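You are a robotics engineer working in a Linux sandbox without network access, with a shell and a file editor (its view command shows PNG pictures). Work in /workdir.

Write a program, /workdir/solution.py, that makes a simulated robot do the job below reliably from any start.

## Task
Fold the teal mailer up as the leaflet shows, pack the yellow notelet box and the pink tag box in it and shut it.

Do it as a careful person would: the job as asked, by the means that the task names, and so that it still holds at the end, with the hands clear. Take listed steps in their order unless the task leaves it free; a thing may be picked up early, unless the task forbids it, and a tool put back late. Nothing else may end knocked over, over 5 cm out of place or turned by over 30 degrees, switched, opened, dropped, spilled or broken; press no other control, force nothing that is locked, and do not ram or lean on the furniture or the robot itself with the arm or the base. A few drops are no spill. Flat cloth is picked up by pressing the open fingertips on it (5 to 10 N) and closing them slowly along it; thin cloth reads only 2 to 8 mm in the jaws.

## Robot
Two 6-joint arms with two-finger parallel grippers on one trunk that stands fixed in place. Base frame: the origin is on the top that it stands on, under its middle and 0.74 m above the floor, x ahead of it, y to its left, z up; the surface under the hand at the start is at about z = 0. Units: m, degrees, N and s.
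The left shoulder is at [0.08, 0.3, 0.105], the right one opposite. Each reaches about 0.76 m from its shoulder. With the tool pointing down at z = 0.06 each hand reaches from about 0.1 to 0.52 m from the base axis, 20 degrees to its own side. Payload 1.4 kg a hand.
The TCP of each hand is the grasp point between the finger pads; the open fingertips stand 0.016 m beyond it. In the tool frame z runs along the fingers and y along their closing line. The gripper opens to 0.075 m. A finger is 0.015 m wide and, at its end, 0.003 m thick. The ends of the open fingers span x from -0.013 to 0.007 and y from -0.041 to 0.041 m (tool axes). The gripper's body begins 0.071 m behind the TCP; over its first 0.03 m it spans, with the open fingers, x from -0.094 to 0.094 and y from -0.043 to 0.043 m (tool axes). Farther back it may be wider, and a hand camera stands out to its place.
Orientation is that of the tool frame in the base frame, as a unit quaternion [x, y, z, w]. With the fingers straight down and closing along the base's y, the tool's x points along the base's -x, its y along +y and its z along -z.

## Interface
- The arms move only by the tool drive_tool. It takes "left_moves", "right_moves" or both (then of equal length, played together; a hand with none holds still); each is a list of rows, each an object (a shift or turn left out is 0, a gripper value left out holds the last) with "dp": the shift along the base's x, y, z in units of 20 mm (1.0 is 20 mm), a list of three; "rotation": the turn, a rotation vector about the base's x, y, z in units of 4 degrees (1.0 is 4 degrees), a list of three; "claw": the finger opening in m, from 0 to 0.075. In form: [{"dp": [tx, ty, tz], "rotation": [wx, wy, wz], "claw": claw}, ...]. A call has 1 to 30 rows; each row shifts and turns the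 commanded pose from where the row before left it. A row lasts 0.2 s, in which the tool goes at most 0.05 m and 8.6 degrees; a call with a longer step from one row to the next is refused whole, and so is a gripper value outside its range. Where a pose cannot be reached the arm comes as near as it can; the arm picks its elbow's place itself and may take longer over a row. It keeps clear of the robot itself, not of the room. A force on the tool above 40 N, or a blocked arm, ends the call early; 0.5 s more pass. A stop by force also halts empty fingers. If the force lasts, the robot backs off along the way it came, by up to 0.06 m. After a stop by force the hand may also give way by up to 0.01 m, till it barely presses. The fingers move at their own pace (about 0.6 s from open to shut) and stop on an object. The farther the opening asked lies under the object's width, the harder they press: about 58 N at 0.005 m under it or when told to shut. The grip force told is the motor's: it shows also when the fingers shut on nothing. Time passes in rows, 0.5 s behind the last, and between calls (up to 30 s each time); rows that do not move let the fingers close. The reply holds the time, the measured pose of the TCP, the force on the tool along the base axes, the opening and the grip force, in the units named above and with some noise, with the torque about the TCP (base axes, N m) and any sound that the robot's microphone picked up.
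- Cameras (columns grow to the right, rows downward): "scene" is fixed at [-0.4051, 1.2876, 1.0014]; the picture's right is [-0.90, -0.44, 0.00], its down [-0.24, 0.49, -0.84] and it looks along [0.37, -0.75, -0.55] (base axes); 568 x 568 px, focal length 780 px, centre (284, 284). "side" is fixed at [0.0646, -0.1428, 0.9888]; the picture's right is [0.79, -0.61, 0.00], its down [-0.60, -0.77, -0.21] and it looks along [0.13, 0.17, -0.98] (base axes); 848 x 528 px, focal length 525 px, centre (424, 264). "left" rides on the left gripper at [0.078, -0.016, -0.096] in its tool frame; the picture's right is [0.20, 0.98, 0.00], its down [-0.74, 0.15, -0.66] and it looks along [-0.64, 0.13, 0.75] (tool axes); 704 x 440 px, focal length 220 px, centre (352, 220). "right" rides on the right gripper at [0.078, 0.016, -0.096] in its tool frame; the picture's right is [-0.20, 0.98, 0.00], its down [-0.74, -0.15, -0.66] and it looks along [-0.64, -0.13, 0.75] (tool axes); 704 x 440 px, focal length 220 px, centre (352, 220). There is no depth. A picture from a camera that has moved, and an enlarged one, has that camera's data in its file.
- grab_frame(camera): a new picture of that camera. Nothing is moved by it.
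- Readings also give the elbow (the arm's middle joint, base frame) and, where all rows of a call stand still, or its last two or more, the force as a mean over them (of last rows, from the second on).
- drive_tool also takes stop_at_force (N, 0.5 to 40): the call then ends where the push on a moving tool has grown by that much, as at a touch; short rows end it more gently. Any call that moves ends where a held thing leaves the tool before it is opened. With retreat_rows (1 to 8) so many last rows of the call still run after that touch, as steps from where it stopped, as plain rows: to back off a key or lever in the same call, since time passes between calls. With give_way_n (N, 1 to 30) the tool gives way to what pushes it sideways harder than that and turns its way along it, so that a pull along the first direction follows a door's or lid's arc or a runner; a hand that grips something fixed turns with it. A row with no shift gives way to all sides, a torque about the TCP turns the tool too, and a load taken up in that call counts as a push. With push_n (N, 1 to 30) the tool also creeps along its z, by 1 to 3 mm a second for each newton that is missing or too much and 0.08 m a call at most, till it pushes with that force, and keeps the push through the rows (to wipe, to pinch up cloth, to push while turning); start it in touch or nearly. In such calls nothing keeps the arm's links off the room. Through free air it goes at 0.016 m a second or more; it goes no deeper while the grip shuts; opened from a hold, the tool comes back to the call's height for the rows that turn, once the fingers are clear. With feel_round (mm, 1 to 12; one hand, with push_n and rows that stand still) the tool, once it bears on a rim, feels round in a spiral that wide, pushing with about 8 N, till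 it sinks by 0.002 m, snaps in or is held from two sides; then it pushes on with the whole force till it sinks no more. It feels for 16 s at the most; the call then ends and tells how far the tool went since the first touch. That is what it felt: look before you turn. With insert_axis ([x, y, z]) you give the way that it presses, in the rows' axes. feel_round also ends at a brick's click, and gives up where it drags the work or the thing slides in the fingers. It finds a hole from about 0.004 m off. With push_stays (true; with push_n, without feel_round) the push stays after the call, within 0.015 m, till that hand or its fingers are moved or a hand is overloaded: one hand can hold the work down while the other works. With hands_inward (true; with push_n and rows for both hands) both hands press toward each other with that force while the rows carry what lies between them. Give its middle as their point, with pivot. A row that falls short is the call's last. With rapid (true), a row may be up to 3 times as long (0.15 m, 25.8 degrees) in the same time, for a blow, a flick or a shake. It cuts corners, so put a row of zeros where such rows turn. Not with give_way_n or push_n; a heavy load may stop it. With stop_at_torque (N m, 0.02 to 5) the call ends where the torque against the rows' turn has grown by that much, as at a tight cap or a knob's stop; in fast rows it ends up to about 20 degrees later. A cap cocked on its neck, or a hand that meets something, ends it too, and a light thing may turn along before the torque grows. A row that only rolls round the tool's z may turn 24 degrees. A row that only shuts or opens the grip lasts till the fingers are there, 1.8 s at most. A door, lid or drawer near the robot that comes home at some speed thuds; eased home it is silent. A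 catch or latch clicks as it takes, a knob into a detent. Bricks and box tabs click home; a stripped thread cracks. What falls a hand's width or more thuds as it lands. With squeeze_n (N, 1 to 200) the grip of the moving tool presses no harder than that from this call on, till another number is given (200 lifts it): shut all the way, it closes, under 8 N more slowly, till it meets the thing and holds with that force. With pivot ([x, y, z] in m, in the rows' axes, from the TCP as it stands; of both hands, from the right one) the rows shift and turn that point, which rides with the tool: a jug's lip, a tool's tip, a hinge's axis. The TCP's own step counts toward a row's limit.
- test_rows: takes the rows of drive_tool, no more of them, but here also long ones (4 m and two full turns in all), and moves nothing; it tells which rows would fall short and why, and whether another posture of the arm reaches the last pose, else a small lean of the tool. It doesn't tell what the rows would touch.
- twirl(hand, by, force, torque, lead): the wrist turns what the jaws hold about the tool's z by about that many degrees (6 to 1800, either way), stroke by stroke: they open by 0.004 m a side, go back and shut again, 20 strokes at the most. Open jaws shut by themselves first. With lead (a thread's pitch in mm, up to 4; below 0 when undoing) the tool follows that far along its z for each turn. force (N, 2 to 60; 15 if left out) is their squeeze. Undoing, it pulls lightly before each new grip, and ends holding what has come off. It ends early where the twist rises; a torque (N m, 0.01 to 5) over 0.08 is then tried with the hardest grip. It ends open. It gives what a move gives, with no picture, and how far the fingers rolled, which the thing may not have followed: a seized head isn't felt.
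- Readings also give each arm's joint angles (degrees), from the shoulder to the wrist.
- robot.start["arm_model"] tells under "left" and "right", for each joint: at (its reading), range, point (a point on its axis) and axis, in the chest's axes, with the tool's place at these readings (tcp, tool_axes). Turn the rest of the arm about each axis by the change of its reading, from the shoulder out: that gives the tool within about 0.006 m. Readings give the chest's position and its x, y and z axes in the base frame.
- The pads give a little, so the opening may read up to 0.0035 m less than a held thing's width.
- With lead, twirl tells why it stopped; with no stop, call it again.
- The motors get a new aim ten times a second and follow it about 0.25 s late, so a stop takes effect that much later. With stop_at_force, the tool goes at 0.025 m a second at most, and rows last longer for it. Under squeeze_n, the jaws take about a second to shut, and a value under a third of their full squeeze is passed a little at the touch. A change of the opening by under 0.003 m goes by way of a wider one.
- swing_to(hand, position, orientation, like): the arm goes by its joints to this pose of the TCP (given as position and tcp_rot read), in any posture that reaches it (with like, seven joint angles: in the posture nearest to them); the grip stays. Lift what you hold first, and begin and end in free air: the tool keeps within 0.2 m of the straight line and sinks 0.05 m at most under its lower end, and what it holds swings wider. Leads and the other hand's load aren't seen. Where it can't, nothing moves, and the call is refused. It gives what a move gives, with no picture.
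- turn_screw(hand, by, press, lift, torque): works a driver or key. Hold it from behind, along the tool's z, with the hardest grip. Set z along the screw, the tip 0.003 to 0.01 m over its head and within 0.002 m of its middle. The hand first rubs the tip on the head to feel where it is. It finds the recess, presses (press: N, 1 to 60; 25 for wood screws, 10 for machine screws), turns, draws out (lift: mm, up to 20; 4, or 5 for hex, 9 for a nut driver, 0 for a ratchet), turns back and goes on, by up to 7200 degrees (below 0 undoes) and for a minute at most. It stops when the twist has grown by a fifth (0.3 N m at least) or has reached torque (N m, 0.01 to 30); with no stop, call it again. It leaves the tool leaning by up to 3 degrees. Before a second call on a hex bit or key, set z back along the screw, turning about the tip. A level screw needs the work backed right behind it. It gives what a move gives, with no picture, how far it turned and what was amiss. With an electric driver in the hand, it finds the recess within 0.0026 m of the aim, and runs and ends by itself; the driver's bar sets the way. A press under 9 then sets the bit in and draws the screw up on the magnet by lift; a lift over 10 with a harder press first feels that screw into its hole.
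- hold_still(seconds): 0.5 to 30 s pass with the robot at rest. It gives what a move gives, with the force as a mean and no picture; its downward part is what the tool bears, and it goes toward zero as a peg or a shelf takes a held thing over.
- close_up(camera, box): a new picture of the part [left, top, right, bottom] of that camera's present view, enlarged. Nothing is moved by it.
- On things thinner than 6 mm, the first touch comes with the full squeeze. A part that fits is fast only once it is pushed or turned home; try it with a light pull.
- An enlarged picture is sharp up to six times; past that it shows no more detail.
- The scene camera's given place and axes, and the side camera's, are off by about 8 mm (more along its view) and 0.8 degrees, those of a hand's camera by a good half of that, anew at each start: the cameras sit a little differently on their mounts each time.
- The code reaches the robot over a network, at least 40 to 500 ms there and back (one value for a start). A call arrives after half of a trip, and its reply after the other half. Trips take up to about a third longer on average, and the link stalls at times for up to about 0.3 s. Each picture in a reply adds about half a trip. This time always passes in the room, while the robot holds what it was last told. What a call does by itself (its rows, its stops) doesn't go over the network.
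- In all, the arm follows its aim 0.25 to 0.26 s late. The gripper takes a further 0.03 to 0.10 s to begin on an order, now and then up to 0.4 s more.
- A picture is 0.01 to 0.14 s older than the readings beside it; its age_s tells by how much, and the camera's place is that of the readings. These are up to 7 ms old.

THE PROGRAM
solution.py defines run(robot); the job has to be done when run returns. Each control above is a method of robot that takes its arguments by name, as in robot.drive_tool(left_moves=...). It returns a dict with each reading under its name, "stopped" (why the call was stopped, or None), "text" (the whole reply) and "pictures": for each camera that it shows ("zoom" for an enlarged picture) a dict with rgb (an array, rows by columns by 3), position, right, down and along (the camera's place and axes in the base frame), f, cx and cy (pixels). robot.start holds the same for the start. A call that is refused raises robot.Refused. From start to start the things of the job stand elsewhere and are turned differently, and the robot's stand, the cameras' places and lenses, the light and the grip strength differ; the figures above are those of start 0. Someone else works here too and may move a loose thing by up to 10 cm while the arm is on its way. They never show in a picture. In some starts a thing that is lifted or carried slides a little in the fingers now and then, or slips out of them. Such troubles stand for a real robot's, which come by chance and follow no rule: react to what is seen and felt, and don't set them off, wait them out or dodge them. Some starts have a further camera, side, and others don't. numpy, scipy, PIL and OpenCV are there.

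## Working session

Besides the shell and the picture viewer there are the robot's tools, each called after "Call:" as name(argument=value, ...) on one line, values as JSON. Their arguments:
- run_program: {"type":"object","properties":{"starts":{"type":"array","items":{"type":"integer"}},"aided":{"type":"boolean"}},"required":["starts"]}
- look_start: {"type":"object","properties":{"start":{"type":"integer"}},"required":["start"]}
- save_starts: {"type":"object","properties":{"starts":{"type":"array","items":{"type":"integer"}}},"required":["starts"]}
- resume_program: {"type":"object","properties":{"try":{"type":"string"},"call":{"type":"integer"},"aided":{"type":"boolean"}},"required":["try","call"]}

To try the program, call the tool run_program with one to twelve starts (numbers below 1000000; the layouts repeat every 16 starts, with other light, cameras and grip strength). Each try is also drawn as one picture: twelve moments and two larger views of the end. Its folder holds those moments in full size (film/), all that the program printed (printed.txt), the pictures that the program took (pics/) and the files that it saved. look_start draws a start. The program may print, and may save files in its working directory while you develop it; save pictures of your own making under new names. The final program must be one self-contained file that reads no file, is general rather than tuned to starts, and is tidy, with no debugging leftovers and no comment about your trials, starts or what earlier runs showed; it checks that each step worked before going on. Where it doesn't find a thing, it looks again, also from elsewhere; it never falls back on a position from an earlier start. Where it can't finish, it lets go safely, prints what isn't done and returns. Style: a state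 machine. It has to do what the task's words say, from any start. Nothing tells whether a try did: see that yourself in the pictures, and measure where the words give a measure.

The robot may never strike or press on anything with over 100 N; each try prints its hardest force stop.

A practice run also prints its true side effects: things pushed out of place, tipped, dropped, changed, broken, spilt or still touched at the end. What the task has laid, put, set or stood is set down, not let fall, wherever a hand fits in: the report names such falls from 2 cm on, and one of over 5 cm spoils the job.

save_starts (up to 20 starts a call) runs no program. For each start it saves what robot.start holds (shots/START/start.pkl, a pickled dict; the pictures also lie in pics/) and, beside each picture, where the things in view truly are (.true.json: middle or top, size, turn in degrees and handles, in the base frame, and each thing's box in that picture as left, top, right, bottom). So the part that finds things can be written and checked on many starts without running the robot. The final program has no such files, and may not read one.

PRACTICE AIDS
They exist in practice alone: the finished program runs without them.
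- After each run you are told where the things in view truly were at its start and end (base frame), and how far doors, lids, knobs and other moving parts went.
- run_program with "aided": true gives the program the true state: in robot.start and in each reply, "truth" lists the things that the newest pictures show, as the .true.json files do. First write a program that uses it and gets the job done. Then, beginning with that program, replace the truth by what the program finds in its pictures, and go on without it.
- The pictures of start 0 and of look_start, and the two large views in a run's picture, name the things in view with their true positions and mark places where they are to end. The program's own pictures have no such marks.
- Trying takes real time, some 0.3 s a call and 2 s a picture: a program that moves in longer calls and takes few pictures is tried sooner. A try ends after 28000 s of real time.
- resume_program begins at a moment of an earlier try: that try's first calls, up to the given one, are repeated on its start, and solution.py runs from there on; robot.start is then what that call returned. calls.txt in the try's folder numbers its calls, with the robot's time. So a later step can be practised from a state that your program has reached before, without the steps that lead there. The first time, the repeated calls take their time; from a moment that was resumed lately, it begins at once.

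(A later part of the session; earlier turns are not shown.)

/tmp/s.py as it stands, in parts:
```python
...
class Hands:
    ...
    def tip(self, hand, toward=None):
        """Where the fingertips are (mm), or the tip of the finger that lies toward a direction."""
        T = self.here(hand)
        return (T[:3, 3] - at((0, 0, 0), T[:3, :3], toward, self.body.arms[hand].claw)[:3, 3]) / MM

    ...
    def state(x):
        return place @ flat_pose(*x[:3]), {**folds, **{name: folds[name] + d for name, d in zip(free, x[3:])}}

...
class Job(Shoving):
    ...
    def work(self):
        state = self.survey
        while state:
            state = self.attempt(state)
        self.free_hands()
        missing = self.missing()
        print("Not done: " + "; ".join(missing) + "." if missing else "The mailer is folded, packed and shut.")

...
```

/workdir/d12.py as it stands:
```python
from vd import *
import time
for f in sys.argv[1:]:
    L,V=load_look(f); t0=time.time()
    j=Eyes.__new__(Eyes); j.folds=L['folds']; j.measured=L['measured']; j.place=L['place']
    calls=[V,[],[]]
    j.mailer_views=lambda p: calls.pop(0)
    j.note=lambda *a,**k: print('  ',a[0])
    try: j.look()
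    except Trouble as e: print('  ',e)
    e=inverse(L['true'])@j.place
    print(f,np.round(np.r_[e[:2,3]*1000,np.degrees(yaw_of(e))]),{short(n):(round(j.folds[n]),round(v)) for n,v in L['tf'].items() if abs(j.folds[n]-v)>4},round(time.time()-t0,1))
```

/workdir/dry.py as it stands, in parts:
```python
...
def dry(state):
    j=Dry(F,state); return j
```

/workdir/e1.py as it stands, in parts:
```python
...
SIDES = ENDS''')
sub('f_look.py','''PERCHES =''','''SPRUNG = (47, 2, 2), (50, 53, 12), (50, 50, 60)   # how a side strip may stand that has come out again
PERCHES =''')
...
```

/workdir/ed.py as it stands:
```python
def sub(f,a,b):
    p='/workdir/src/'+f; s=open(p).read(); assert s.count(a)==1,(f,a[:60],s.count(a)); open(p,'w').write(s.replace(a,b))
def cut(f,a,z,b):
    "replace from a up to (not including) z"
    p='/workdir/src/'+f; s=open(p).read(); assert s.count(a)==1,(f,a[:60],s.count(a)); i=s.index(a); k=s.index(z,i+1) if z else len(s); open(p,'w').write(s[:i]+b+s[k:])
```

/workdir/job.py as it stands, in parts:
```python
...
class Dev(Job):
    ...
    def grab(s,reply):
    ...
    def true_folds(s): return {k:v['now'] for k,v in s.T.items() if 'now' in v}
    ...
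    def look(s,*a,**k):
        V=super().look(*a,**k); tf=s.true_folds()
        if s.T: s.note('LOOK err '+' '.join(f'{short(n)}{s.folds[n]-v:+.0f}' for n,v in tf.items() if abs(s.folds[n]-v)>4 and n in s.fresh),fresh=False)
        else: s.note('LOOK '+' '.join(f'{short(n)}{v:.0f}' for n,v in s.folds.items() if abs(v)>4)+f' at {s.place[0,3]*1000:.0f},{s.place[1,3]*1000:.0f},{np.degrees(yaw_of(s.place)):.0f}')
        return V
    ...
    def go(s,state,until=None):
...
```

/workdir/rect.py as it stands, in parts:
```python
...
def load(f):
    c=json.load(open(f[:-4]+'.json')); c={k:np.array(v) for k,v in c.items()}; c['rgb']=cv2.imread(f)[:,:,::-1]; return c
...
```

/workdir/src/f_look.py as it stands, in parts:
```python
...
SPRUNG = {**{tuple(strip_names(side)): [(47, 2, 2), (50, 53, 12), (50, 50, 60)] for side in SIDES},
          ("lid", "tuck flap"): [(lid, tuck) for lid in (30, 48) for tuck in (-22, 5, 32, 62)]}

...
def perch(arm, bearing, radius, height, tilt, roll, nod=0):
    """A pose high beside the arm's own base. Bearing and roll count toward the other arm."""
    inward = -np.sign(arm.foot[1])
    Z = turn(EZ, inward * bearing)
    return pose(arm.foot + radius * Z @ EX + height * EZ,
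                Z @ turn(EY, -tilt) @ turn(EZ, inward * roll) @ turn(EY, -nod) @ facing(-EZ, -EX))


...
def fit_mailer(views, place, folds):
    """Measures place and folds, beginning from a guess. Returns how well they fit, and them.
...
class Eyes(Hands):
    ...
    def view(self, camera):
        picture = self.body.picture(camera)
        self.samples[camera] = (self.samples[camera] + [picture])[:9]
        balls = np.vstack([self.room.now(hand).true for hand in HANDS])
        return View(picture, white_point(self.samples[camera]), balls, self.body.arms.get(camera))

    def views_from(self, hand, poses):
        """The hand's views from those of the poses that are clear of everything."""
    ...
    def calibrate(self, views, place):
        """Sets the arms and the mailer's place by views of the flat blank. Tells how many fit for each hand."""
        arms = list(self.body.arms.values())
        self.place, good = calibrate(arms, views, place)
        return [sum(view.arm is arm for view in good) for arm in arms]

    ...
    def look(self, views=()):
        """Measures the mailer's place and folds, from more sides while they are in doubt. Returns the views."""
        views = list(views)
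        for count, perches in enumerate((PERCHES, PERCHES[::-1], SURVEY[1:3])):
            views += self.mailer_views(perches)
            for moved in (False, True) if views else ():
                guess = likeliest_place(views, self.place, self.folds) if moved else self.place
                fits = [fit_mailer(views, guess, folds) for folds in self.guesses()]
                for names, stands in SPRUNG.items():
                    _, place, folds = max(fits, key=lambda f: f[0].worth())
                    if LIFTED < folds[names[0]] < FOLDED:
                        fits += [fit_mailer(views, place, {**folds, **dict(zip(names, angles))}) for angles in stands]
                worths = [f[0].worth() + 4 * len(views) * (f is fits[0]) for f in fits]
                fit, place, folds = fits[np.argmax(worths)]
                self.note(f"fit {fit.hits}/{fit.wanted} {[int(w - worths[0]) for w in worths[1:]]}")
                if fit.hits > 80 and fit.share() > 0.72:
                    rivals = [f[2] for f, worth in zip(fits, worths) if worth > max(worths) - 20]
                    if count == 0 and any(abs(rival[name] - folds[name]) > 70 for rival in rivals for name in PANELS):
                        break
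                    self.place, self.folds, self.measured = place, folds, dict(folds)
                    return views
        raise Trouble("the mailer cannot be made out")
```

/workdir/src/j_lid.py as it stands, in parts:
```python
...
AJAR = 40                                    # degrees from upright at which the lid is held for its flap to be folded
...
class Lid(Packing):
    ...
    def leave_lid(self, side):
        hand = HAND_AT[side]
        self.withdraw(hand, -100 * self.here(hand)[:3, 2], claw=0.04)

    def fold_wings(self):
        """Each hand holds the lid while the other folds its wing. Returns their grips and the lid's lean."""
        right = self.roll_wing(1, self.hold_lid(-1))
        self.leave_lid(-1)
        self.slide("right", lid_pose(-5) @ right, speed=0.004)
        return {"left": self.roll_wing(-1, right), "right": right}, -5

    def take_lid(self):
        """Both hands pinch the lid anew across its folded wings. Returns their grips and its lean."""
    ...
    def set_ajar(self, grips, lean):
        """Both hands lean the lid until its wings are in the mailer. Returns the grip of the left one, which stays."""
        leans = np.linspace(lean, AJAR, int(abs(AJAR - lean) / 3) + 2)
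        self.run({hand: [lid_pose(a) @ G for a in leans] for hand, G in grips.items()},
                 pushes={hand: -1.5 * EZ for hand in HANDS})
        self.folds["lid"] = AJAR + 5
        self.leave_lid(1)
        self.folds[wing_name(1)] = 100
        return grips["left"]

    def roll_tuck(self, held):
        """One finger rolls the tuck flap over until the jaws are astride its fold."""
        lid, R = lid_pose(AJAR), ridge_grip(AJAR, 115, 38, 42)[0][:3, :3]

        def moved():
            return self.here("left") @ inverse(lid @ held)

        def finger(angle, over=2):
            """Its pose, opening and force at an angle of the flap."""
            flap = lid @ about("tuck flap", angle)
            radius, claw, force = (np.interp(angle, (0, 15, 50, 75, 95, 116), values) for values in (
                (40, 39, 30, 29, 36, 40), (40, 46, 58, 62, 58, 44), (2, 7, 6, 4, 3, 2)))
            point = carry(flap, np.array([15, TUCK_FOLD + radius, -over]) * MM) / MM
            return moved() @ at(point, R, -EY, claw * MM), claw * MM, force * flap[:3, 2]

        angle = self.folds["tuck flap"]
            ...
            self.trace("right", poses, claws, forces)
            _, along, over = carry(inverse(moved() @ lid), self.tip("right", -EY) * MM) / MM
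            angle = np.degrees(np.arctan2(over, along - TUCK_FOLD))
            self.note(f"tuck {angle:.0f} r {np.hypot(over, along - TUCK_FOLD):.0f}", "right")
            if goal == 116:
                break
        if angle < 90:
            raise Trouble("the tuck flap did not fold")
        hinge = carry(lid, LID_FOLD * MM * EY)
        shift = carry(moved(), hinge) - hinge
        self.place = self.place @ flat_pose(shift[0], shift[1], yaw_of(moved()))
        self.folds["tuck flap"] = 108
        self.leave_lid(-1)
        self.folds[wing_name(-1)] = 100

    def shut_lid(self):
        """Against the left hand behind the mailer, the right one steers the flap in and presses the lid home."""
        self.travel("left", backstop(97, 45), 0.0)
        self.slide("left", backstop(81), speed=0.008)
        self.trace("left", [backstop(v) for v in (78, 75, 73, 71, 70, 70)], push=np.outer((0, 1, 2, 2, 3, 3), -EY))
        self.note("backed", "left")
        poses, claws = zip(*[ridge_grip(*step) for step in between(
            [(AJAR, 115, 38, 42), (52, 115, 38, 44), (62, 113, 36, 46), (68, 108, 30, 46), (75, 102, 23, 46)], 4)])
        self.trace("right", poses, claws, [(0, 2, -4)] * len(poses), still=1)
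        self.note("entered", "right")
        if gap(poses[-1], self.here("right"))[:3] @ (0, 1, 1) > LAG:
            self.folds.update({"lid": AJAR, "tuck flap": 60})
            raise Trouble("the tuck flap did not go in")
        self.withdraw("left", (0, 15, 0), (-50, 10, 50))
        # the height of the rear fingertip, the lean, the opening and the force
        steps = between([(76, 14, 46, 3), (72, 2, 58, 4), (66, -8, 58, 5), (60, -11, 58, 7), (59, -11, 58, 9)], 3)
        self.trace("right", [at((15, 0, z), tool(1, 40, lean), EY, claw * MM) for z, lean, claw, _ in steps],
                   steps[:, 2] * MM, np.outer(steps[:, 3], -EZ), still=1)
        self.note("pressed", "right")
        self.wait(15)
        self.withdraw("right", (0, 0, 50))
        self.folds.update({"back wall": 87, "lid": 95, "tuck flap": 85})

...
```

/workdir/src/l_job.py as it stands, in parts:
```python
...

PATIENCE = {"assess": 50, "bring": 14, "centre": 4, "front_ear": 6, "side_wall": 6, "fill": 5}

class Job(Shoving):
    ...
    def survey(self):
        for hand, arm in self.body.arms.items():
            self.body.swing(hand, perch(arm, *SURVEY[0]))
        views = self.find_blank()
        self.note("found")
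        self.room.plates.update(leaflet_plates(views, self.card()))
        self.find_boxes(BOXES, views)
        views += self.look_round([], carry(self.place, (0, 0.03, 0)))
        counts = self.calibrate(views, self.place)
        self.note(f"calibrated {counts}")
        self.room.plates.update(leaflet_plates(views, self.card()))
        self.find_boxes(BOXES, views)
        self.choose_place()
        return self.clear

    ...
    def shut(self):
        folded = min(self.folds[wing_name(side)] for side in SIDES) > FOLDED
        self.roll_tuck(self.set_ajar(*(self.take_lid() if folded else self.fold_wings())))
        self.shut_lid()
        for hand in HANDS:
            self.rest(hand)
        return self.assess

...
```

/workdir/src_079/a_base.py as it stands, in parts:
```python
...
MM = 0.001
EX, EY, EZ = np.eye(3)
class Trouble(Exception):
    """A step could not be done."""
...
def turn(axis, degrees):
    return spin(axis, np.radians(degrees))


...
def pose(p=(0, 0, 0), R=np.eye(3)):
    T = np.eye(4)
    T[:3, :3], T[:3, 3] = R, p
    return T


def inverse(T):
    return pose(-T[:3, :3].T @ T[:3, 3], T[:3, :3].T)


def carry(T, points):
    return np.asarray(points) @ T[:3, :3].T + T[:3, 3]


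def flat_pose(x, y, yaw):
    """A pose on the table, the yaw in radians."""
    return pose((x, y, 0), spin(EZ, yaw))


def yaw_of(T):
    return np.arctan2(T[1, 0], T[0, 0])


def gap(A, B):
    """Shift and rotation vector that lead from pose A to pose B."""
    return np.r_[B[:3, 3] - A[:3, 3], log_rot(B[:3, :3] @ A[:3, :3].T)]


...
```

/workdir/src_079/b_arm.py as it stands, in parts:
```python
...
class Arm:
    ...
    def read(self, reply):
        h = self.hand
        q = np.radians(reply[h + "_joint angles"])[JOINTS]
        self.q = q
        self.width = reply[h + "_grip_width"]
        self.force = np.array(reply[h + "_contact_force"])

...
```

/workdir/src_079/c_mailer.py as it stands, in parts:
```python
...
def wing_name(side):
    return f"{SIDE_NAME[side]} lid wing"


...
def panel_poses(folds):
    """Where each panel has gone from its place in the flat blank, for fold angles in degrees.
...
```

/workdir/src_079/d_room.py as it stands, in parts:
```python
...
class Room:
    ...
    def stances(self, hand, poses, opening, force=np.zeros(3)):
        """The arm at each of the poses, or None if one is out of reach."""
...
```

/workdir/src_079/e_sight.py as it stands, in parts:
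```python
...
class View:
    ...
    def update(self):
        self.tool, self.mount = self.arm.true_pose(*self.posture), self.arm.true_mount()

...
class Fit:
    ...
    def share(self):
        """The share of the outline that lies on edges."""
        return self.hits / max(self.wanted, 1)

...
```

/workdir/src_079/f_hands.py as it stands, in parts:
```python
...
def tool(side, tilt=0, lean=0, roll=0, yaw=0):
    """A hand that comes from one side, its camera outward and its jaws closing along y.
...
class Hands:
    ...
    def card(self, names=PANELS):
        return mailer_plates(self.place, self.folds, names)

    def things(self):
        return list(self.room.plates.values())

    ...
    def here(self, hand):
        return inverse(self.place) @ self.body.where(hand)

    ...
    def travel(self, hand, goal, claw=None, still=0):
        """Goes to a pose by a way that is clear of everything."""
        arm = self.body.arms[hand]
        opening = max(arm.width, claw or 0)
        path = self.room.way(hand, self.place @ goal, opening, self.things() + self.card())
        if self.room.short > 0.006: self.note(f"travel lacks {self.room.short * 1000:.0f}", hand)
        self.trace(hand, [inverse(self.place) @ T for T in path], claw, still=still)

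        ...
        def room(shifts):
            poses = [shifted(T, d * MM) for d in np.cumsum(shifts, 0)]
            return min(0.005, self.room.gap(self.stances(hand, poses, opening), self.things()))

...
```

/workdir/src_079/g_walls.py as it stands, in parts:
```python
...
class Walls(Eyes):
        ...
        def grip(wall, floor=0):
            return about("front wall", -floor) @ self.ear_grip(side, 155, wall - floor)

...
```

```bash
cd /workdir; python - <<'E'
from ed import *
sub('f_look.py','''if LIFTED < folds[names[0]] < FOLDED:''','''if folds[names[0]] < FOLDED and max(folds[names[0]], self.folds[names[0]]) > LIFTED:''')
sub('f_look.py','''          ("lid", "tuck flap"): [(lid, tuck) for lid in (30, 48) for tuck in (-22, 5, 32, 62)]}''','''          ("lid", "tuck flap", *map(wing_name, SIDES)): [(lid, tuck, 103, 103) for lid in (25, 45)
                                                         for tuck in (-20, 20, 60)]}''')
E
python d12.py runs/079_start72/look16.pkl runs/079_start44/look13.pkl runs/079_start44/look16.pkl; for f in runs/079_start41/look2*.pkl; do python - $f <<'E'
import pickle,sys
L=pickle.load(open(sys.argv[1],'rb')); print(sys.argv[1],L['tag'],round(L['tf']['lid']),end='; ')
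E
done
cat > d13.py <<'E'
from dry import *
for st,folds in [('079_start44/shut1.pkl',{}),('079_start44/shut1.pkl',{'lid':38,'tuck flap':-25}),('079_start44/shut1.pkl',{'lid':58,'tuck flap':60}),('079_start44/shut1.pkl',{'lid':5,'tuck flap':0})]:
    j=dry(st); j.LIM=0.006
    if folds: j.folds.update(folds); j.folds.update({wing_name(-1):103,wing_name(1):103})
    print('==',folds)
    j.holds=lambda *a: True
    try: j.shut()
    except Trouble as e: print('T',e)
E
python d13.py 2>&1 | cut -c1-220
```

```text
   fit 534/631 [142, 72, 15, -95, 0, -6, -5, 23, 17, 306, 303, 132, 306, 5, 33]
runs/079_start72/look16.pkl [ 1. -0. -0.] {} 10.7
   fit 469/600 [-52, 267, 216, -92, -7, -4, -34, -20, -27, 357, 355, 182, 357, 356, 221]
runs/079_start44/look13.pkl [0. 1. 0.] {} 11.0
   fit 467/577 [-66, 254, 209, -110, -7, -17, -7, -17, -7, 349, 344, 176, 351, 343, 210]
runs/079_start44/look16.pkl [0. 0. 0.] {} 11.0
runs/079_start41/look20.pkl ['centre'] 32; == {}
   shut_lid/shut right 16 P:tuck flap=4@15 P:lid=5@15
   shut_lid/shut right 12 P:lid=-4@11 P:tuck flap=-5@11 P:right lid wing=3@11
   withdraw/shut_lid/shut right 6 P:lid=-3@0 P:tuck flap=-5@0 P:right lid wing=3@0
== {'lid': 38, 'tuck flap': -25}
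   shut_lid/shut right 16 P:tuck flap=4@15 P:lid=5@15
   shut_lid/shut right 12 P:lid=-4@11 P:tuck flap=-5@11 P:right lid wing=3@11
   withdraw/shut_lid/shut right 6 P:lid=-3@0 P:tuck flap=-5@0 P:right lid wing=3@0
== {'lid': 58, 'tuck flap': 60}
   travel/take_lid/shut left 19 slack=5@18
   travel/take_lid/shut right 18 slack=1@17
   take_lid/shut left 16 slack=4@2
   take_lid/shut right 16 slack=0@1 WALL=-5@5
   set_ajar/shut right 6 slack=6@0 WALL=3@0
   shut_lid/shut right 16 P:tuck flap=4@15 P:lid=5@15
   shut_lid/shut right 12 P:lid=-4@11 P:tuck flap=-5@11 P:right lid wing=3@11
   withdraw/shut_lid/shut right 6 P:lid=-3@0 P:tuck flap=-5@0 P:right lid wing=3@0
== {'lid': 5, 'tuck flap': 0}
   shut_lid/shut right 16 P:tuck flap=4@15 P:lid=5@15
   shut_lid/shut right 12 P:lid=-4@11 P:tuck flap=-5@11 P:right lid wing=3@11
   withdraw/shut_lid/shut right 6 P:lid=-3@0 P:tuck flap=-5@0 P:right lid wing=3@0
```

```bash
cd /workdir; grep -n "LAG\|take_lid\|set_ajar" src/*.py | cut -c1-120; cat > x2.py <<'E'
from job import *
class X(Dev):
    QUIET=('fit',)
    SHIFT=(0,0,0)
    def note(s,t,h=None,fresh=True):
        if t.startswith('tuck'):
            s.grab(s.body.reply); tf=s.true_folds()
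            L=s.G@s.Bt@panel_poses({'back wall':tf['back wall'],'lid':tf['lid']})['lid']
            p=carry(inverse(L)@s.place,s.tip('right',-EY)*MM)/MM
            t+=f" TRUE a{np.degrees(np.arctan2(p[2],p[1]-TUCK_FOLD)):.0f} r{np.hypot(p[2],p[1]-TUCK_FOLD):.0f} bw{tf['back wall']:.0f} l{tf['lid']:.0f} tf{tf['tuck flap']:.0f}"
        super().note(t,h,fresh)
E
cat > solution.py <<'E'
import sys; sys.path.insert(0,'/workdir')
from x2 import *
def run(robot):
    j=X(robot,'079_start44/shut1.pkl'); j.look(); j.go('shut','finish'); print(open('log.txt').read())
E
```

```text
src/j_lid.py:6:LAG = 0.01                                   # how far the hand may stay behind as it steers the flap in
src/j_lid.py:82:    def take_lid(self):
src/j_lid.py:97:    def set_ajar(self, grips, lean):
src/j_lid.py:154:        if gap(poses[-1], self.here("right"))[:3] @ (0, 1, 1) > LAG:
src/l_job.py:243:        self.roll_tuck(self.set_ajar(*(self.take_lid() if folded else self.fold_wings())))
```

Call:
resume_program(try="079_start44", call=360, aided=true)

```text
start 44: the program ran to its end; ended at 1217 s after 62 calls; force stops 0; side effects: none; picture: runs/080_start44/film.png
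truly, at the start (base frame, m): teal mailer middle [0.152, -0.011, 0.002], turned -121.0 degrees; yellow notelet box middle [0.228, 0.32, 0.009], turned -1.0 degrees; teal mailer inside top [0.155, -0.013, 0.003], turned -121.0 degrees; pink tag box middle [0.298, -0.29, 0.009], turned -112.0 degrees; teal mailer tuck flap middle [0.366, -0.139, 0.002], turned to -0.0 degrees (shut 90.0, open 0.0); teal mailer right lid wing middle [0.248, -0.183, 0.002], turned to 0.0 degrees (shut 90.0, open 0.0); teal mailer left inner wall middle [0.244, 0.145, 0.002], turned to 0.0 degrees (shut 90.0, open 0.0); teal mailer lid middle [0.297, -0.098, 0.002], turned to -0.0 degrees (shut 90.0, open 0.0); teal mailer left wall top middle [0.228, 0.118, 0.002], turned to 0.0 degrees (shut 90.0, open 0.0); mailer leaflet middle [0.563, -0.043, 0.133], turned -78.0 degrees; teal mailer left outer wall middle [0.212, 0.09, 0.002], turned to -0.0 degrees (shut 90.0, open 0.0); teal mailer right back ear middle [0.168, -0.149, 0.002], turned to 0.0 degrees (shut 90.0, open 0.0); teal mailer left back ear middle [0.28, 0.04, 0.002], turned to 0.0 degrees (shut 90.0, open 0.0); teal mailer left lid wing middle [0.348, -0.014, 0.002], turned to 0.0 degrees (shut 90.0, open 0.0); teal mailer back wall middle [0.225, -0.055, 0.002], turned to -0.0 degrees (shut 90.0, open 0.0); teal mailer left front ear middle [0.135, 0.126, 0.002], turned to -0.0 degrees (shut 90.0, open 0.0)
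truly, at the end (base frame, m): teal mailer middle [0.261, 0.009, 0.002], turned -89.0 degrees; yellow notelet box middle [0.256, 0.002, 0.012], turned -87.0 degrees; teal mailer inside top [0.265, 0.01, 0.003], turned -89.0 degrees; pink tag box middle [0.26, 0.008, 0.029], turned -87.0 degrees; teal mailer left wall top middle [0.259, 0.095, 0.06], turned to 87.9 degrees (shut 90.0, open 0.0); teal mailer right wall top middle [0.263, -0.076, 0.06], turned to 84.7 degrees (shut 90.0, open 0.0); teal mailer left outer wall middle [0.259, 0.098, 0.031], turned to 89.5 degrees (shut 90.0, open 0.0); teal mailer left back ear middle [0.294, 0.095, 0.032], turned to 89.4 degrees (shut 90.0, open 0.0); teal mailer left inner wall middle [0.259, 0.091, 0.031], turned to 91.4 degrees (shut 90.0, open 0.0); teal mailer left front ear middle [0.225, 0.094, 0.031], turned to 89.4 degrees (shut 90.0, open 0.0); teal mailer right outer wall middle [0.263, -0.079, 0.031], turned to 89.5 degrees (shut 90.0, open 0.0); teal mailer left lid wing middle [0.267, 0.082, 0.036], turned to 103.3 degrees (shut 90.0, open 0.0); teal mailer right front ear middle [0.229, -0.076, 0.031], turned to 89.4 degrees (shut 90.0, open 0.0); teal mailer right inner wall middle [0.263, -0.072, 0.032], turned to 94.6 degrees (shut 90.0, open 0.0); teal mailer right lid wing middle [0.27, -0.062, 0.036], turned to 103.2 degrees (shut 90.0, open 0.0); teal mailer lid middle [0.269, 0.01, 0.057], turned to 98.5 degrees (shut 90.0, open 0.0)
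truly, parts that move: teal mailer tuck flap turns from 90 (shut) to 0 (open) degrees: -0 at the start, -0 to 115.9 on the way, 80 at the end; teal mailer right lid wing turns from 90 (shut) to 0 (open) degrees: 0 at the start, -0.4 to 172 on the way, 103.2 at the end; teal mailer left inner wall turns from 90 (shut) to 0 (open) degrees: 0 at the start, 0 to 110 on the way, 91.4 at the end; teal mailer lid turns from 90 (shut) to 0 (open) degrees: -0 at the start, -2.7 to 98.5 on the way, 98.5 at the end; teal mailer left wall top turns from 90 (shut) to 0 (open) degrees: 0 at the start, -0.2 to 89.1 on the way, 87.9 at the end; teal mailer left outer wall turns from 90 (shut) to 0 (open) degrees: -0 at the start, -0.3 to 90.8 on the way, 89.5 at the end; teal mailer right back ear turns from 90 (shut) to 0 (open) degrees: 0 at the start, 0 to 172 on the way, 89.4 at the end; teal mailer left back ear turns from 90 (shut) to 0 (open) degrees: 0 at the start, 0 to 172 on the way, 89.4 at the end
1058s LOOK err  |  B -1,1,0
shut | missing []
== shut
kept shut1.pkl 1060.6
1069s grip 0.0021 |  B -1,-1,1 t-61,68,100
1084s width 0.0049 | rlwg172 B -2,0,0 t56,66,95
1107s width 0.0047 | llwg172 B -3,-8,0 t-59,59,97
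1121s tuck 28 r 40 TRUE a29 r35 bw84 l49 tf34 | tf34 rlwg103 l49 B -0,-8,1 t18,-26,152
1123s tuck 65 r 37 TRUE a70 r35 bw84 l49 tf74 | tf74 B -0,-8,1 t19,-21,128
1126s tuck 89 r 41 TRUE a93 r42 bw84 l49 tf97 | tf97 B -1,-2,3 t19,-13,113
1128s tuck 110 r 35 TRUE a115 r37 bw84 l49 tf116 | tf116 B -2,-1,3 t16,-3,108
    1130s {'stopped in row 8 (right hand)': 'the held thing left the tool; the commanded pose is now the measured one'}
1138s backed | tf107 l53 llwg103 B -7,9,1 t19,82,39
1142s entered | tf87 l89 B -4,5,3 t17,-23,65
1148s pressed | tf80 l98 B -3,4,3 t20,-24,63
1217s LOOK err rlwg+6 llwg+5 |  B 0,1,0
END []
```

```bash
cd /workdir; python - <<'E'
from ed import *
sub('j_lid.py','(40, 39, 30, 29, 36, 40)','(40, 39, 30, 29, 33, 38)')
E
cat >> x2.py <<'E'
class Y(X):
    def roll_tuck(s,held):
        if s.tries['shut']==1: held=pose(np.array([0,-0.010,-0.016]))@held
        super().roll_tuck(held)
        if s.tries['shut']==2: raise Trouble('on purpose')
E
cat > solution.py <<'E'
import sys; sys.path.insert(0,'/workdir')
from x2 import *
def run(robot):
    j=Y(robot,'079_start44/shut1.pkl'); j.look(); j.go('shut','finish'); print(open('log.txt').read())
E
```

```text
(no output)
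```

Call:
resume_program(try="079_start44", call=360, aided=true)

```text
start 44: the program ran to its end; ended at 1381 s after 114 calls; force stops 0; side effects: none; picture: runs/081_start44/film.png
truly, at the start (base frame, m): teal mailer middle [0.152, -0.011, 0.002], turned -121.0 degrees; yellow notelet box middle [0.228, 0.32, 0.009], turned -1.0 degrees; teal mailer inside top [0.155, -0.013, 0.003], turned -121.0 degrees; pink tag box middle [0.298, -0.29, 0.009], turned -112.0 degrees; teal mailer tuck flap middle [0.366, -0.139, 0.002], turned to -0.0 degrees (shut 90.0, open 0.0); teal mailer right lid wing middle [0.248, -0.183, 0.002], turned to 0.0 degrees (shut 90.0, open 0.0); teal mailer left inner wall middle [0.244, 0.145, 0.002], turned to 0.0 degrees (shut 90.0, open 0.0); teal mailer lid middle [0.297, -0.098, 0.002], turned to -0.0 degrees (shut 90.0, open 0.0); teal mailer left wall top middle [0.228, 0.118, 0.002], turned to 0.0 degrees (shut 90.0, open 0.0); mailer leaflet middle [0.563, -0.043, 0.133], turned -78.0 degrees; teal mailer left outer wall middle [0.212, 0.09, 0.002], turned to -0.0 degrees (shut 90.0, open 0.0); teal mailer right back ear middle [0.168, -0.149, 0.002], turned to 0.0 degrees (shut 90.0, open 0.0); teal mailer left back ear middle [0.28, 0.04, 0.002], turned to 0.0 degrees (shut 90.0, open 0.0); teal mailer left lid wing middle [0.348, -0.014, 0.002], turned to 0.0 degrees (shut 90.0, open 0.0); teal mailer back wall middle [0.225, -0.055, 0.002], turned to -0.0 degrees (shut 90.0, open 0.0); teal mailer left front ear middle [0.135, 0.126, 0.002], turned to -0.0 degrees (shut 90.0, open 0.0)
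truly, at the end (base frame, m): teal mailer middle [0.295, 0.006, 0.002], turned -80.0 degrees; yellow notelet box middle [0.291, -0.004, 0.012], turned -79.0 degrees; teal mailer inside top [0.299, 0.007, 0.003], turned -80.0 degrees; pink tag box middle [0.293, 0.002, 0.029], turned -78.0 degrees; teal mailer left wall top middle [0.281, 0.09, 0.06], turned to 87.4 degrees (shut 90.0, open 0.0); teal mailer left lid wing middle [0.287, 0.078, 0.075], turned to 103.2 degrees (shut 90.0, open 0.0); teal mailer left outer wall middle [0.28, 0.094, 0.031], turned to 89.5 degrees (shut 90.0, open 0.0); teal mailer right wall top middle [0.309, -0.078, 0.06], turned to 84.6 degrees (shut 90.0, open 0.0); teal mailer right lid wing middle [0.311, -0.064, 0.075], turned to 103.1 degrees (shut 90.0, open 0.0); teal mailer left front ear middle [0.247, 0.085, 0.031], turned to 89.4 degrees (shut 90.0, open 0.0); teal mailer right outer wall middle [0.31, -0.081, 0.031], turned to 89.5 degrees (shut 90.0, open 0.0); teal mailer right inner wall middle [0.308, -0.074, 0.032], turned to 94.7 degrees (shut 90.0, open 0.0); teal mailer right back ear middle [0.343, -0.072, 0.031], turned to 89.4 degrees (shut 90.0, open 0.0); teal mailer tuck flap middle [0.244, -0.002, 0.131], turned to 18.7 degrees (shut 90.0, open 0.0); teal mailer lid middle [0.312, 0.009, 0.092], turned to 59.4 degrees (shut 90.0, open 0.0); teal mailer back wall middle [0.353, 0.016, 0.031], turned to 84.8 degrees (shut 90.0, open 0.0)
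truly, parts that move: teal mailer tuck flap turns from 90 (shut) to 0 (open) degrees: -0 at the start, -25.2 to 104.3 on the way, 18.7 at the end; teal mailer right lid wing turns from 90 (shut) to 0 (open) degrees: 0 at the start, -0.4 to 172 on the way, 103.1 at the end; teal mailer left inner wall turns from 90 (shut) to 0 (open) degrees: 0 at the start, 0 to 91.8 on the way, 91.8 at the end; teal mailer lid turns from 90 (shut) to 0 (open) degrees: -0 at the start, -2.3 to 95 on the way, 59.4 at the end; teal mailer left wall top turns from 90 (shut) to 0 (open) degrees: 0 at the start, 0 to 88 on the way, 87.4 at the end; teal mailer left outer wall turns from 90 (shut) to 0 (open) degrees: -0 at the start, -0 to 89.5 on the way, 89.5 at the end; teal mailer right back ear turns from 90 (shut) to 0 (open) degrees: 0 at the start, 0 to 89.4 on the way, 89.4 at the end; teal mailer left back ear turns from 90 (shut) to 0 (open) degrees: 0 at the start, 0 to 89.5 on the way, 89.4 at the end
1058s LOOK err  |  B -2,1,-0
shut shut shut shut | missing ['the lid is not shut']
== shut
kept shut1.pkl 1060.5
1069s grip 0.0023 |  B -2,-2,0 t-60,68,102
1084s width 0.005 | rlwg172 B -5,-0,1 t55,68,98
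1100s width 0.0052 | llwg172 B -5,-6,-0 t-58,60,100
1114s tuck 37 r 40 TRUE a44 r57 bw84 l50 tf15 | tf15 rlwg103 l50 B -3,-4,0 t21,-47,143
1116s tuck 45 r 41 TRUE a40 r51 bw84 l55 tf12 | tf12 l55 B -8,4,4 tilt4 t19,-34,135
1118s tuck 47 r 40 TRUE a27 r40 bw84 l62 tf12 | l62 B -12,10,7 tilt10 t16,-23,131
1120s tuck 93 r 27 TRUE a79 r48 bw84 l51 tf12 | l51 B -11,16,5 t10,-6,114
1122s tuck 135 r 22 TRUE a99 r36 bw84 l51 tf-5 | tf-5 B -11,15,5 t5,3,112
1132s backed | tf-11 llwg103 B -0,16,-5 t21,88,41
1137s entered | tf-25 l65 B -3,5,-7 t13,-9,84
shut: the tuck flap did not go in
    1138s {'stopped in row 2 (right hand)': 'the held thing left the tool; the commanded pose is now the measured one'}
1170s LOOK err  | tf-7 l37 bw85 B 0,-1,-0
== shut
kept shut2.pkl 1180.7
1194s widths [0.005, 0.0043] | rlwg172 llwg172 B -1,6,-0 t-55,31,109
1206s tuck 33 r 38 TRUE a32 r42 bw85 l50 tf37 | tf37 rlwg103 l50 B -1,4,0 t20,-25,149
1208s tuck 60 r 35 TRUE a55 r40 bw85 l51 tf59 | tf59 B -1,4,0 tilt1 t22,-20,131
1210s tuck 84 r 38 TRUE a76 r43 bw84 l51 tf79 | tf79 B -1,9,3 t15,-13,117
1212s tuck 104 r 26 TRUE a92 r28 bw84 l52 tf95 | tf95 B -1,10,5 tilt1 t10,-3,117
shut: on purpose
1268s LOOK err rlwg+5 | tf49 l35 llwg103 B 0,0,-0
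== shut
kept shut3.pkl 1280.2
1294s widths [0.0056, 0.005] | tf44 rlwg172 llwg172 B -3,10,1 tilt1 t-56,37,114
1304s tuck 83 r 33 TRUE a75 r44 bw84 l50 tf78 | tf78 rlwg103 l50 B -1,9,4 t18,-10,119
1307s tuck 107 r 25 TRUE a88 r34 bw84 l52 tf92 | tf92 B -3,14,5 t9,-3,114
1309s tuck 120 r 26 TRUE a99 r33 bw84 l52 tf104 | tf104 B -3,14,6 t6,2,111
1320s backed | tf80 l64 llwg103 B 3,21,4 t24,89,48
1324s entered | tf55 l85 B 10,10,9 t22,-28,70
1330s pressed | tf5 l94 B 6,16,8 t17,-25,67
1372s LOOK err  | tf19 l59 B 1,0,1
== shut
kept shut4.pkl 1380.6
END ['the lid is not shut']
```

```bash
cd /workdir; python - <<'E'
from ed import *
sub('j_lid.py','''        self.folds[wing_name(1)] = 100
        return grips["left"]
''','''        self.folds[wing_name(1)] = 100
        return self.sight_lid(grips["left"])

    def sight_lid(self, held):
        """Measures where the mailer and its held lid have got to. Returns the left hand's true grip."""
        views = self.views_from("right", [perch(self.body.arms["right"], *numbers) for numbers in PERCHES[::-1]])
        fit, place, folds = fit_mailer(views + [self.view("left")], self.place, self.folds)
        self.note(f"sight {fit.hits}/{fit.wanted} {[round(folds[k]) for k in ('back wall', 'lid', 'tuck flap')]}")
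        if fit.hits < 80 or fit.share() < 0.65:
            return held
        self.place, self.folds["tuck flap"] = place, folds["tuck flap"]
        self.note("sighted")
        return inverse(panel_poses(folds)["lid"]) @ self.here("left")
''')
sub('j_lid.py','''until the jaws are astride its fold."""''','''until the jaws are astride its fold. Returns the lid's lean."""''')
sub('j_lid.py','''        self.folds["tuck flap"] = 108
        self.leave_lid(-1)
        self.folds[wing_name(-1)] = 100

    def shut_lid(self):''','''        lean = AJAR + np.degrees(gap(np.eye(4), moved())[3])
        self.folds["tuck flap"] = 108
        self.leave_lid(-1)
        self.folds[wing_name(-1)] = 100
        return lean

    def shut_lid(self, lean):''')
sub('j_lid.py','''        hinge = carry(lid, LID_FOLD * MM * EY)
        shift = carry(moved(), hinge) - hinge
        self.place = self.place @ flat_pose(shift[0], shift[1], yaw_of(moved()))
        lean = AJAR + np.degrees(gap(np.eye(4), moved())[3])
''','''        hinge, motion = carry(lid, LID_FOLD * MM * EY), moved()
        self.place = self.place @ flat_pose(*(carry(motion, hinge) - turn(EZ, np.degrees(yaw_of(motion))) @ hinge)[:2],
                                            yaw_of(motion))
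''')
sub('j_lid.py','''        self.folds[wing_name(-1)] = 100
        return lean
''','''        self.folds[wing_name(-1)] = 100
        return AJAR + np.degrees(gap(np.eye(4), motion)[3])
''')
sub('j_lid.py','''[(AJAR, 115, 38, 42), (52, 115, 38, 44)''','''[(min(lean, 50), 115, 38, 42), (52, 115, 38, 44)''')
sub('j_lid.py','''        # the height of the rear fingertip, the lean, the opening''','''        # the height of the rear fingertip, the hand's lean, the opening''')
sub('j_lid.py','''[at((15, 0, z), tool(1, 40, lean), EY, claw * MM) for z, lean, claw, _ in steps]''','''[at((15, 0, z), tool(1, 40, a), EY, claw * MM) for z, a, claw, _ in steps]''')
sub('l_job.py','''        self.roll_tuck(self.set_ajar(*(self.take_lid() if folded else self.fold_wings())))
        self.shut_lid()
''','''        grips, lean = self.take_lid() if folded else self.fold_wings()
        self.shut_lid(self.roll_tuck(self.set_ajar(grips, lean)))
''')
sub('l_job.py','"fill": 5}','"fill": 5, "shut": 4}')
E
grep -n "def gap" -A6 src/a_base.py; sed -i 's/        super().roll_tuck(held)/        lean=super().roll_tuck(held); print("lean",lean)/; s/raise Trouble(.on purpose.)/raise Trouble("on purpose")\n        return lean/' x2.py; tail -7 x2.py; python - <<'E'
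import sys; sys.path.insert(0,'/workdir')
from dry import *
j=dry('079_start44/shut1.pkl'); j.LIM=0.006; j.holds=lambda *a: True
def sl(held):
    for n in PERCHES[::-1]:
        T=perch(j.body.arms['right'],*n); print('gap',j.room.gap(j.room.stances('right',[T],0),j.things()+j.card(),[j.room.now('left')])); j.travel('right',inverse(j.place)@T,0.0)
    return held
j.sight_lid=sl
j.shut()
E
```

```text
78:def gap(A, B):
79-    """Shift and rotation vector that lead from pose A to pose B."""
80-    return np.r_[B[:3, 3] - A[:3, 3], log_rot(B[:3, :3] @ A[:3, :3].T)]
81-
82-
83-def blend(A, B, share):
84-    g = gap(A, B) * share
        super().note(t,h,fresh)
class Y(X):
    def roll_tuck(s,held):
        if s.tries['shut']==1: held=pose(np.array([0,-0.010,-0.016]))@held
        lean=super().roll_tuck(held); print("lean",lean)
        if s.tries['shut']==2: raise Trouble("on purpose")
        return lean
gap 0.05880419735999662
gap 0.02712946019455878
   shut_lid/shut right 16 P:tuck flap=4@15 P:lid=5@15
   shut_lid/shut right 12 P:lid=-4@11 P:tuck flap=-5@11 P:right lid wing=3@11
   withdraw/shut_lid/shut right 6 P:lid=-3@0 P:tuck flap=-5@0 P:right lid wing=3@0
```

Call:
resume_program(try="079_start44", call=360, aided=true)

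```text
start 44: the program ran to its end; ended at 1457 s after 153 calls; force stops 0; side effects: none; picture: runs/082_start44/film.png
truly, at the start (base frame, m): teal mailer middle [0.152, -0.011, 0.002], turned -121.0 degrees; yellow notelet box middle [0.228, 0.32, 0.009], turned -1.0 degrees; teal mailer inside top [0.155, -0.013, 0.003], turned -121.0 degrees; pink tag box middle [0.298, -0.29, 0.009], turned -112.0 degrees; teal mailer tuck flap middle [0.366, -0.139, 0.002], turned to -0.0 degrees (shut 90.0, open 0.0); teal mailer right lid wing middle [0.248, -0.183, 0.002], turned to 0.0 degrees (shut 90.0, open 0.0); teal mailer left inner wall middle [0.244, 0.145, 0.002], turned to 0.0 degrees (shut 90.0, open 0.0); teal mailer lid middle [0.297, -0.098, 0.002], turned to -0.0 degrees (shut 90.0, open 0.0); teal mailer left wall top middle [0.228, 0.118, 0.002], turned to 0.0 degrees (shut 90.0, open 0.0); mailer leaflet middle [0.563, -0.043, 0.133], turned -78.0 degrees; teal mailer left outer wall middle [0.212, 0.09, 0.002], turned to -0.0 degrees (shut 90.0, open 0.0); teal mailer right back ear middle [0.168, -0.149, 0.002], turned to 0.0 degrees (shut 90.0, open 0.0); teal mailer left back ear middle [0.28, 0.04, 0.002], turned to 0.0 degrees (shut 90.0, open 0.0); teal mailer left lid wing middle [0.348, -0.014, 0.002], turned to 0.0 degrees (shut 90.0, open 0.0); teal mailer back wall middle [0.225, -0.055, 0.002], turned to -0.0 degrees (shut 90.0, open 0.0); teal mailer left front ear middle [0.135, 0.126, 0.002], turned to -0.0 degrees (shut 90.0, open 0.0)
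truly, at the end (base frame, m): teal mailer middle [0.32, -0.026, 0.002], turned -93.0 degrees; yellow notelet box middle [0.314, -0.034, 0.012], turned -95.0 degrees; teal mailer inside top [0.324, -0.026, 0.003], turned -93.0 degrees; pink tag box middle [0.318, -0.03, 0.029], turned -95.0 degrees; teal mailer right wall top middle [0.315, -0.111, 0.06], turned to 84.6 degrees (shut 90.0, open 0.0); teal mailer right lid wing middle [0.321, -0.098, 0.074], turned to 103.2 degrees (shut 90.0, open 0.0); teal mailer right outer wall middle [0.315, -0.114, 0.031], turned to 89.5 degrees (shut 90.0, open 0.0); teal mailer right inner wall middle [0.315, -0.107, 0.032], turned to 94.6 degrees (shut 90.0, open 0.0); teal mailer left wall top middle [0.325, 0.059, 0.06], turned to 87.5 degrees (shut 90.0, open 0.0); teal mailer tuck flap middle [0.27, -0.023, 0.134], turned to 7.3 degrees (shut 90.0, open 0.0); teal mailer left lid wing middle [0.329, 0.046, 0.074], turned to 103.3 degrees (shut 90.0, open 0.0); teal mailer left front ear middle [0.291, 0.061, 0.031], turned to 89.4 degrees (shut 90.0, open 0.0); teal mailer left outer wall middle [0.325, 0.063, 0.031], turned to 89.5 degrees (shut 90.0, open 0.0); teal mailer left inner wall middle [0.324, 0.056, 0.031], turned to 91.7 degrees (shut 90.0, open 0.0); teal mailer lid middle [0.338, -0.027, 0.091], turned to 61.2 degrees (shut 90.0, open 0.0); teal mailer left back ear middle [0.359, 0.057, 0.032], turned to 89.4 degrees (shut 90.0, open 0.0)
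truly, parts that move: teal mailer tuck flap turns from 90 (shut) to 0 (open) degrees: -0 at the start, -44.4 to 102 on the way, 7.3 at the end; teal mailer right lid wing turns from 90 (shut) to 0 (open) degrees: 0 at the start, -0.4 to 172 on the way, 103.2 at the end; teal mailer left inner wall turns from 90 (shut) to 0 (open) degrees: 0 at the start, 0 to 91.7 on the way, 91.7 at the end; teal mailer lid turns from 90 (shut) to 0 (open) degrees: -0 at the start, -1.3 to 97.8 on the way, 61.2 at the end; teal mailer left wall top turns from 90 (shut) to 0 (open) degrees: 0 at the start, 0 to 88 on the way, 87.5 at the end; teal mailer left outer wall turns from 90 (shut) to 0 (open) degrees: -0 at the start, -0 to 89.5 on the way, 89.5 at the end; teal mailer right back ear turns from 90 (shut) to 0 (open) degrees: 0 at the start, 0 to 89.4 on the way, 89.4 at the end; teal mailer left back ear turns from 90 (shut) to 0 (open) degrees: 0 at the start, 0 to 89.4 on the way, 89.4 at the end
w84 l49 tf-8 | tf-8 B 1,1,-0 t14,-10,115
lean 40.45366481931695
1140s backed | tf-5 l47 llwg103 B -0,17,-1 t19,89,38
1144s entered | tf-38 l75 B 2,8,-1 t11,-16,78
shut: the tuck flap did not go in
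1175s LOOK err  | tf-21 l40 bw85 B 0,0,-0
== shut
kept shut2.pkl 1186.9
1200s widths [0.0048, 0.0045] | rlwg172 llwg172 B -1,9,0 t-55,32,108
1210s sight 576/770 [86, 47, -20] | rlwg103 l49 B 1,11,1 tilt1
1210s sighted |  B 2,-1,0 tilt1
1218s tuck 21 r 43 TRUE a17 r42 bw84 l51 tf21 | tf21 B 1,-2,-1 t20,-31,159
1221s tuck 53 r 42 TRUE a49 r40 bw84 l52 tf53 | tf53 l52 B 1,-2,-0 t22,-28,134
1223s tuck 71 r 40 TRUE a66 r38 bw84 l53 tf70 | tf70 B 1,0,1 tilt1 t23,-21,123
1225s tuck 87 r 37 TRUE a81 r37 bw84 l53 tf84 | tf84 B -1,7,4 t14,-12,116
    1227s {'stopped in row 6 (right hand)': 'the held thing left the tool; the commanded pose is now the measured one'}
1228s tuck 106 r 31 TRUE a98 r32 bw84 l53 tf102 | tf102 B -1,10,6 t9,-2,113
lean 44.53453875494627
shut: on purpose
1262s LOOK err rlwg-5 llwg+5 | tf55 l46 llwg103 B 1,-0,0
== shut
kept shut3.pkl 1267.7
1282s widths [0.0046, 0.0047] | tf35 rlwg172 llwg172 B 1,11,0 t-55,26,107
1291s sight 657/836 [84, 48, 35] | rlwg103 l49 B 2,13,1
1291s sighted |  B 2,0,0
1298s tuck 71 r 37 TRUE a68 r39 bw84 l50 tf71 | tf71 B 2,0,2 t20,-17,127
1300s tuck 90 r 37 TRUE a83 r35 bw84 l52 tf86 | tf86 l52 B 1,4,4 tilt2 t18,-10,118
1302s tuck 105 r 32 TRUE a94 r34 bw84 l51 tf96 | tf96 B -1,10,6 t14,-3,115
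lean 43.09190869744518
1312s backed | tf62 l72 llwg103 B 12,13,9 t21,81,41
1316s entered | tf45 l88 B 15,9,11 t30,-26,71
1322s pressed | tf0 l95 B 8,14,11 t21,-24,66
1365s LOOK err rlwg+9 llwg+9 | l61 B -0,-0,0
== shut
kept shut4.pkl 1373.2
1388s widths [0.0051, 0.0046] | rlwg172 llwg172 B -2,10,1 t-56,10,95
1398s sight 765/928 [84, 48, 4] | rlwg103 l50 B -0,14,2 tilt1
1398s sighted |  B 2,-1,-0 tilt1
1405s tuck 23 r 34 TRUE a24 r34 bw84 l49 tf25 | tf25 B 2,-2,-1 t16,-18,157
1408s tuck 19 r 17 TRUE a20 r15 bw84 l50 tf24 |  B 2,-3,-1 t11,0,152
1410s tuck 22 r 15 TRUE a19 r13 bw84 l50 tf20 | tf20 B 5,-10,-3 t14,-5,150
1412s tuck 22 r 19 TRUE a19 r17 bw84 l50 tf20 |  B 5,-10,-3 t17,-8,152
1415s tuck 16 r 19 TRUE a13 r17 bw84 l50 tf20 |  B 4,-11,-3 t15,-8,154
1417s tuck 22 r 25 TRUE a20 r23 bw84 l50 tf22 |  B 4,-11,-3 t16,-15,154
1419s tuck 22 r 17 TRUE a20 r15 bw84 l50 tf22 |  B 5,-11,-3 t15,-8,151
shut: the tuck flap did not fold
1451s LOOK err llwg+10 | tf7 l61 llwg103 B 0,-0,0
== shut
kept shut5.pkl 1457.1
END ['the lid is not shut']
```

```bash
cd /workdir; ls -l --time-style=full-iso runs/082_start44/shut1.pkl runs/082_start44/shut5.pkl x2.py | cut -c24-; python - <<'E'
from ed import *
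sub('j_lid.py','''            radius, claw, force = (np.interp(angle, (0, 15, 50, 75, 95, 116), values) for values in (
                (40, 39, 30, 29, 33, 38), (40, 46, 58, 62, 58, 44), (2, 7, 6, 4, 3, 2)))''','''            radius, claw, force, down = (np.interp(angle, (0, 15, 50, 75, 95, 116), values) for values in (
                (40, 39, 31, 30, 36, 41), (40, 46, 58, 62, 58, 43), (2, 7, 6, 4, 3, 2), (0, 0, 0, 0, 0.5, 2)))''')
sub('j_lid.py','''claw * MM, force * flap[:3, 2]
''','''claw * MM, force * flap[:3, 2] - down * EZ
''')
sub('l_job.py','''        counts = self.calibrate(views, self.place)
        self.note(f"calibrated {counts}")
        self.room.plates''','''        self.calibrate(views, self.place)
        self.room.plates''')
E
cat build.py; cat src/a_base.py | head -30
```

```text
t 19056808 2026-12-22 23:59:51.438684493 +0000 runs/082_start44/shut1.pkl
t 19056826 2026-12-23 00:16:04.067110650 +0000 runs/082_start44/shut5.pkl
t      804 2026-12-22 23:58:43.414022998 +0000 x2.py
"joins src into solution.py without the dev notes"
import glob,re,sys,ast
head='''"""Folds the teal mailer, packs the two boxes in it and shuts it.

The hands' cameras find the flat blank and the boxes, and the blank, whose outline is known, serves to measure what the
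arms' readings miss. A state machine then works through the leaflet's steps. After each step a model of the mailer is
laid on new pictures, and the first step that it does not show done comes next.
"""

'''
text=head+''.join(open(f).read() for f in sorted(glob.glob('/workdir/src/*.py')))
lines=[l for l in text.split('\n') if 'self.note(' not in l and not l.rstrip().endswith('# dev')]
text=re.sub(r'\n{4,}','\n\n\n','\n'.join(lines)); ast.parse(text)
open(sys.argv[1] if len(sys.argv)>1 else '/workdir/solution.py','w').write(text); print(len(lines),'lines; longest',max(map(len,lines)))
import re
from collections import Counter, namedtuple
from contextlib import suppress
from functools import cache
from itertools import product, takewhile

import cv2
import numpy as np
from scipy.ndimage import map_coordinates
from scipy.optimize import least_squares
from scipy.spatial.transform import Rotation

HANDS = ("left", "right")
MM = 0.001
EX, EY, EZ = np.eye(3)


class Trouble(Exception):
    """A step could not be done."""


# ---------------------------------------------------------------- geometry

def unit(v):
    v = np.asarray(v, float)
    return v / (np.linalg.norm(v) + 1e-12)


def spin(axis, angle):
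    """Rotation about a unit axis, the angle in radians."""
```

```bash
cd /workdir; cat > buildn.py <<'E'
"self-contained build that keeps the progress notes"
import glob,ast
text=''.join(open(f).read() for f in sorted(glob.glob('/workdir/src/*.py')))
text=text[:text.index('def run(robot):')]+'''class Noted(Job):
    def note(self, text, hand=None):
        print(f"{self.body.reply['clock']:.0f}s", text[:110], *(["t%.0f,%.0f,%.0f" % tuple(self.tip(hand))] if hand else []))

    def look(self, views=()):
        views = super().look(views)
        self.note("LOOK " + " ".join("".join(w[0] for w in n.split()) + f"{v:.0f}" for n, v in self.folds.items() if abs(v) > 9))
        self.note(f"at {self.place[0, 3] * 1000:.0f},{self.place[1, 3] * 1000:.0f},{np.degrees(yaw_of(self.place)):.0f}")
        return views

    def attempt(self, state):
        if self.body.reply["clock"] > 2100:
            return None
        if state.__name__ != "assess":
            print("==", state.__name__)
        return super().attempt(state)


def run(robot):
    Noted(robot).work()
'''
ast.parse(text); open('/workdir/solution.py','w').write(text)
E
python buildn.py; python build.py /tmp/s.py; python lint.py /tmp/s.py | grep -v "unused local" | head; python d13.py 2>&1 | grep -i "error\|Trace" | head -3; python - <<'E'
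import sys; sys.path.insert(0,'/workdir')
from dry import *
j=dry('079_start44/shut1.pkl'); j.LIM=0.0; j.holds=lambda *a: True; j.sight_lid=lambda h:h
j.shut(); print('ok')
E
```

```text
2425 lines; longest 126
Traceback (most recent call last):
AttributeError: type object 'F' has no attribute 'grab_frame'
   shut_lid/shut right 12 P:lid=-4@11 P:tuck flap=-5@11
   withdraw/shut_lid/shut right 6 P:lid=-3@0 P:tuck flap=-5@0
ok
```

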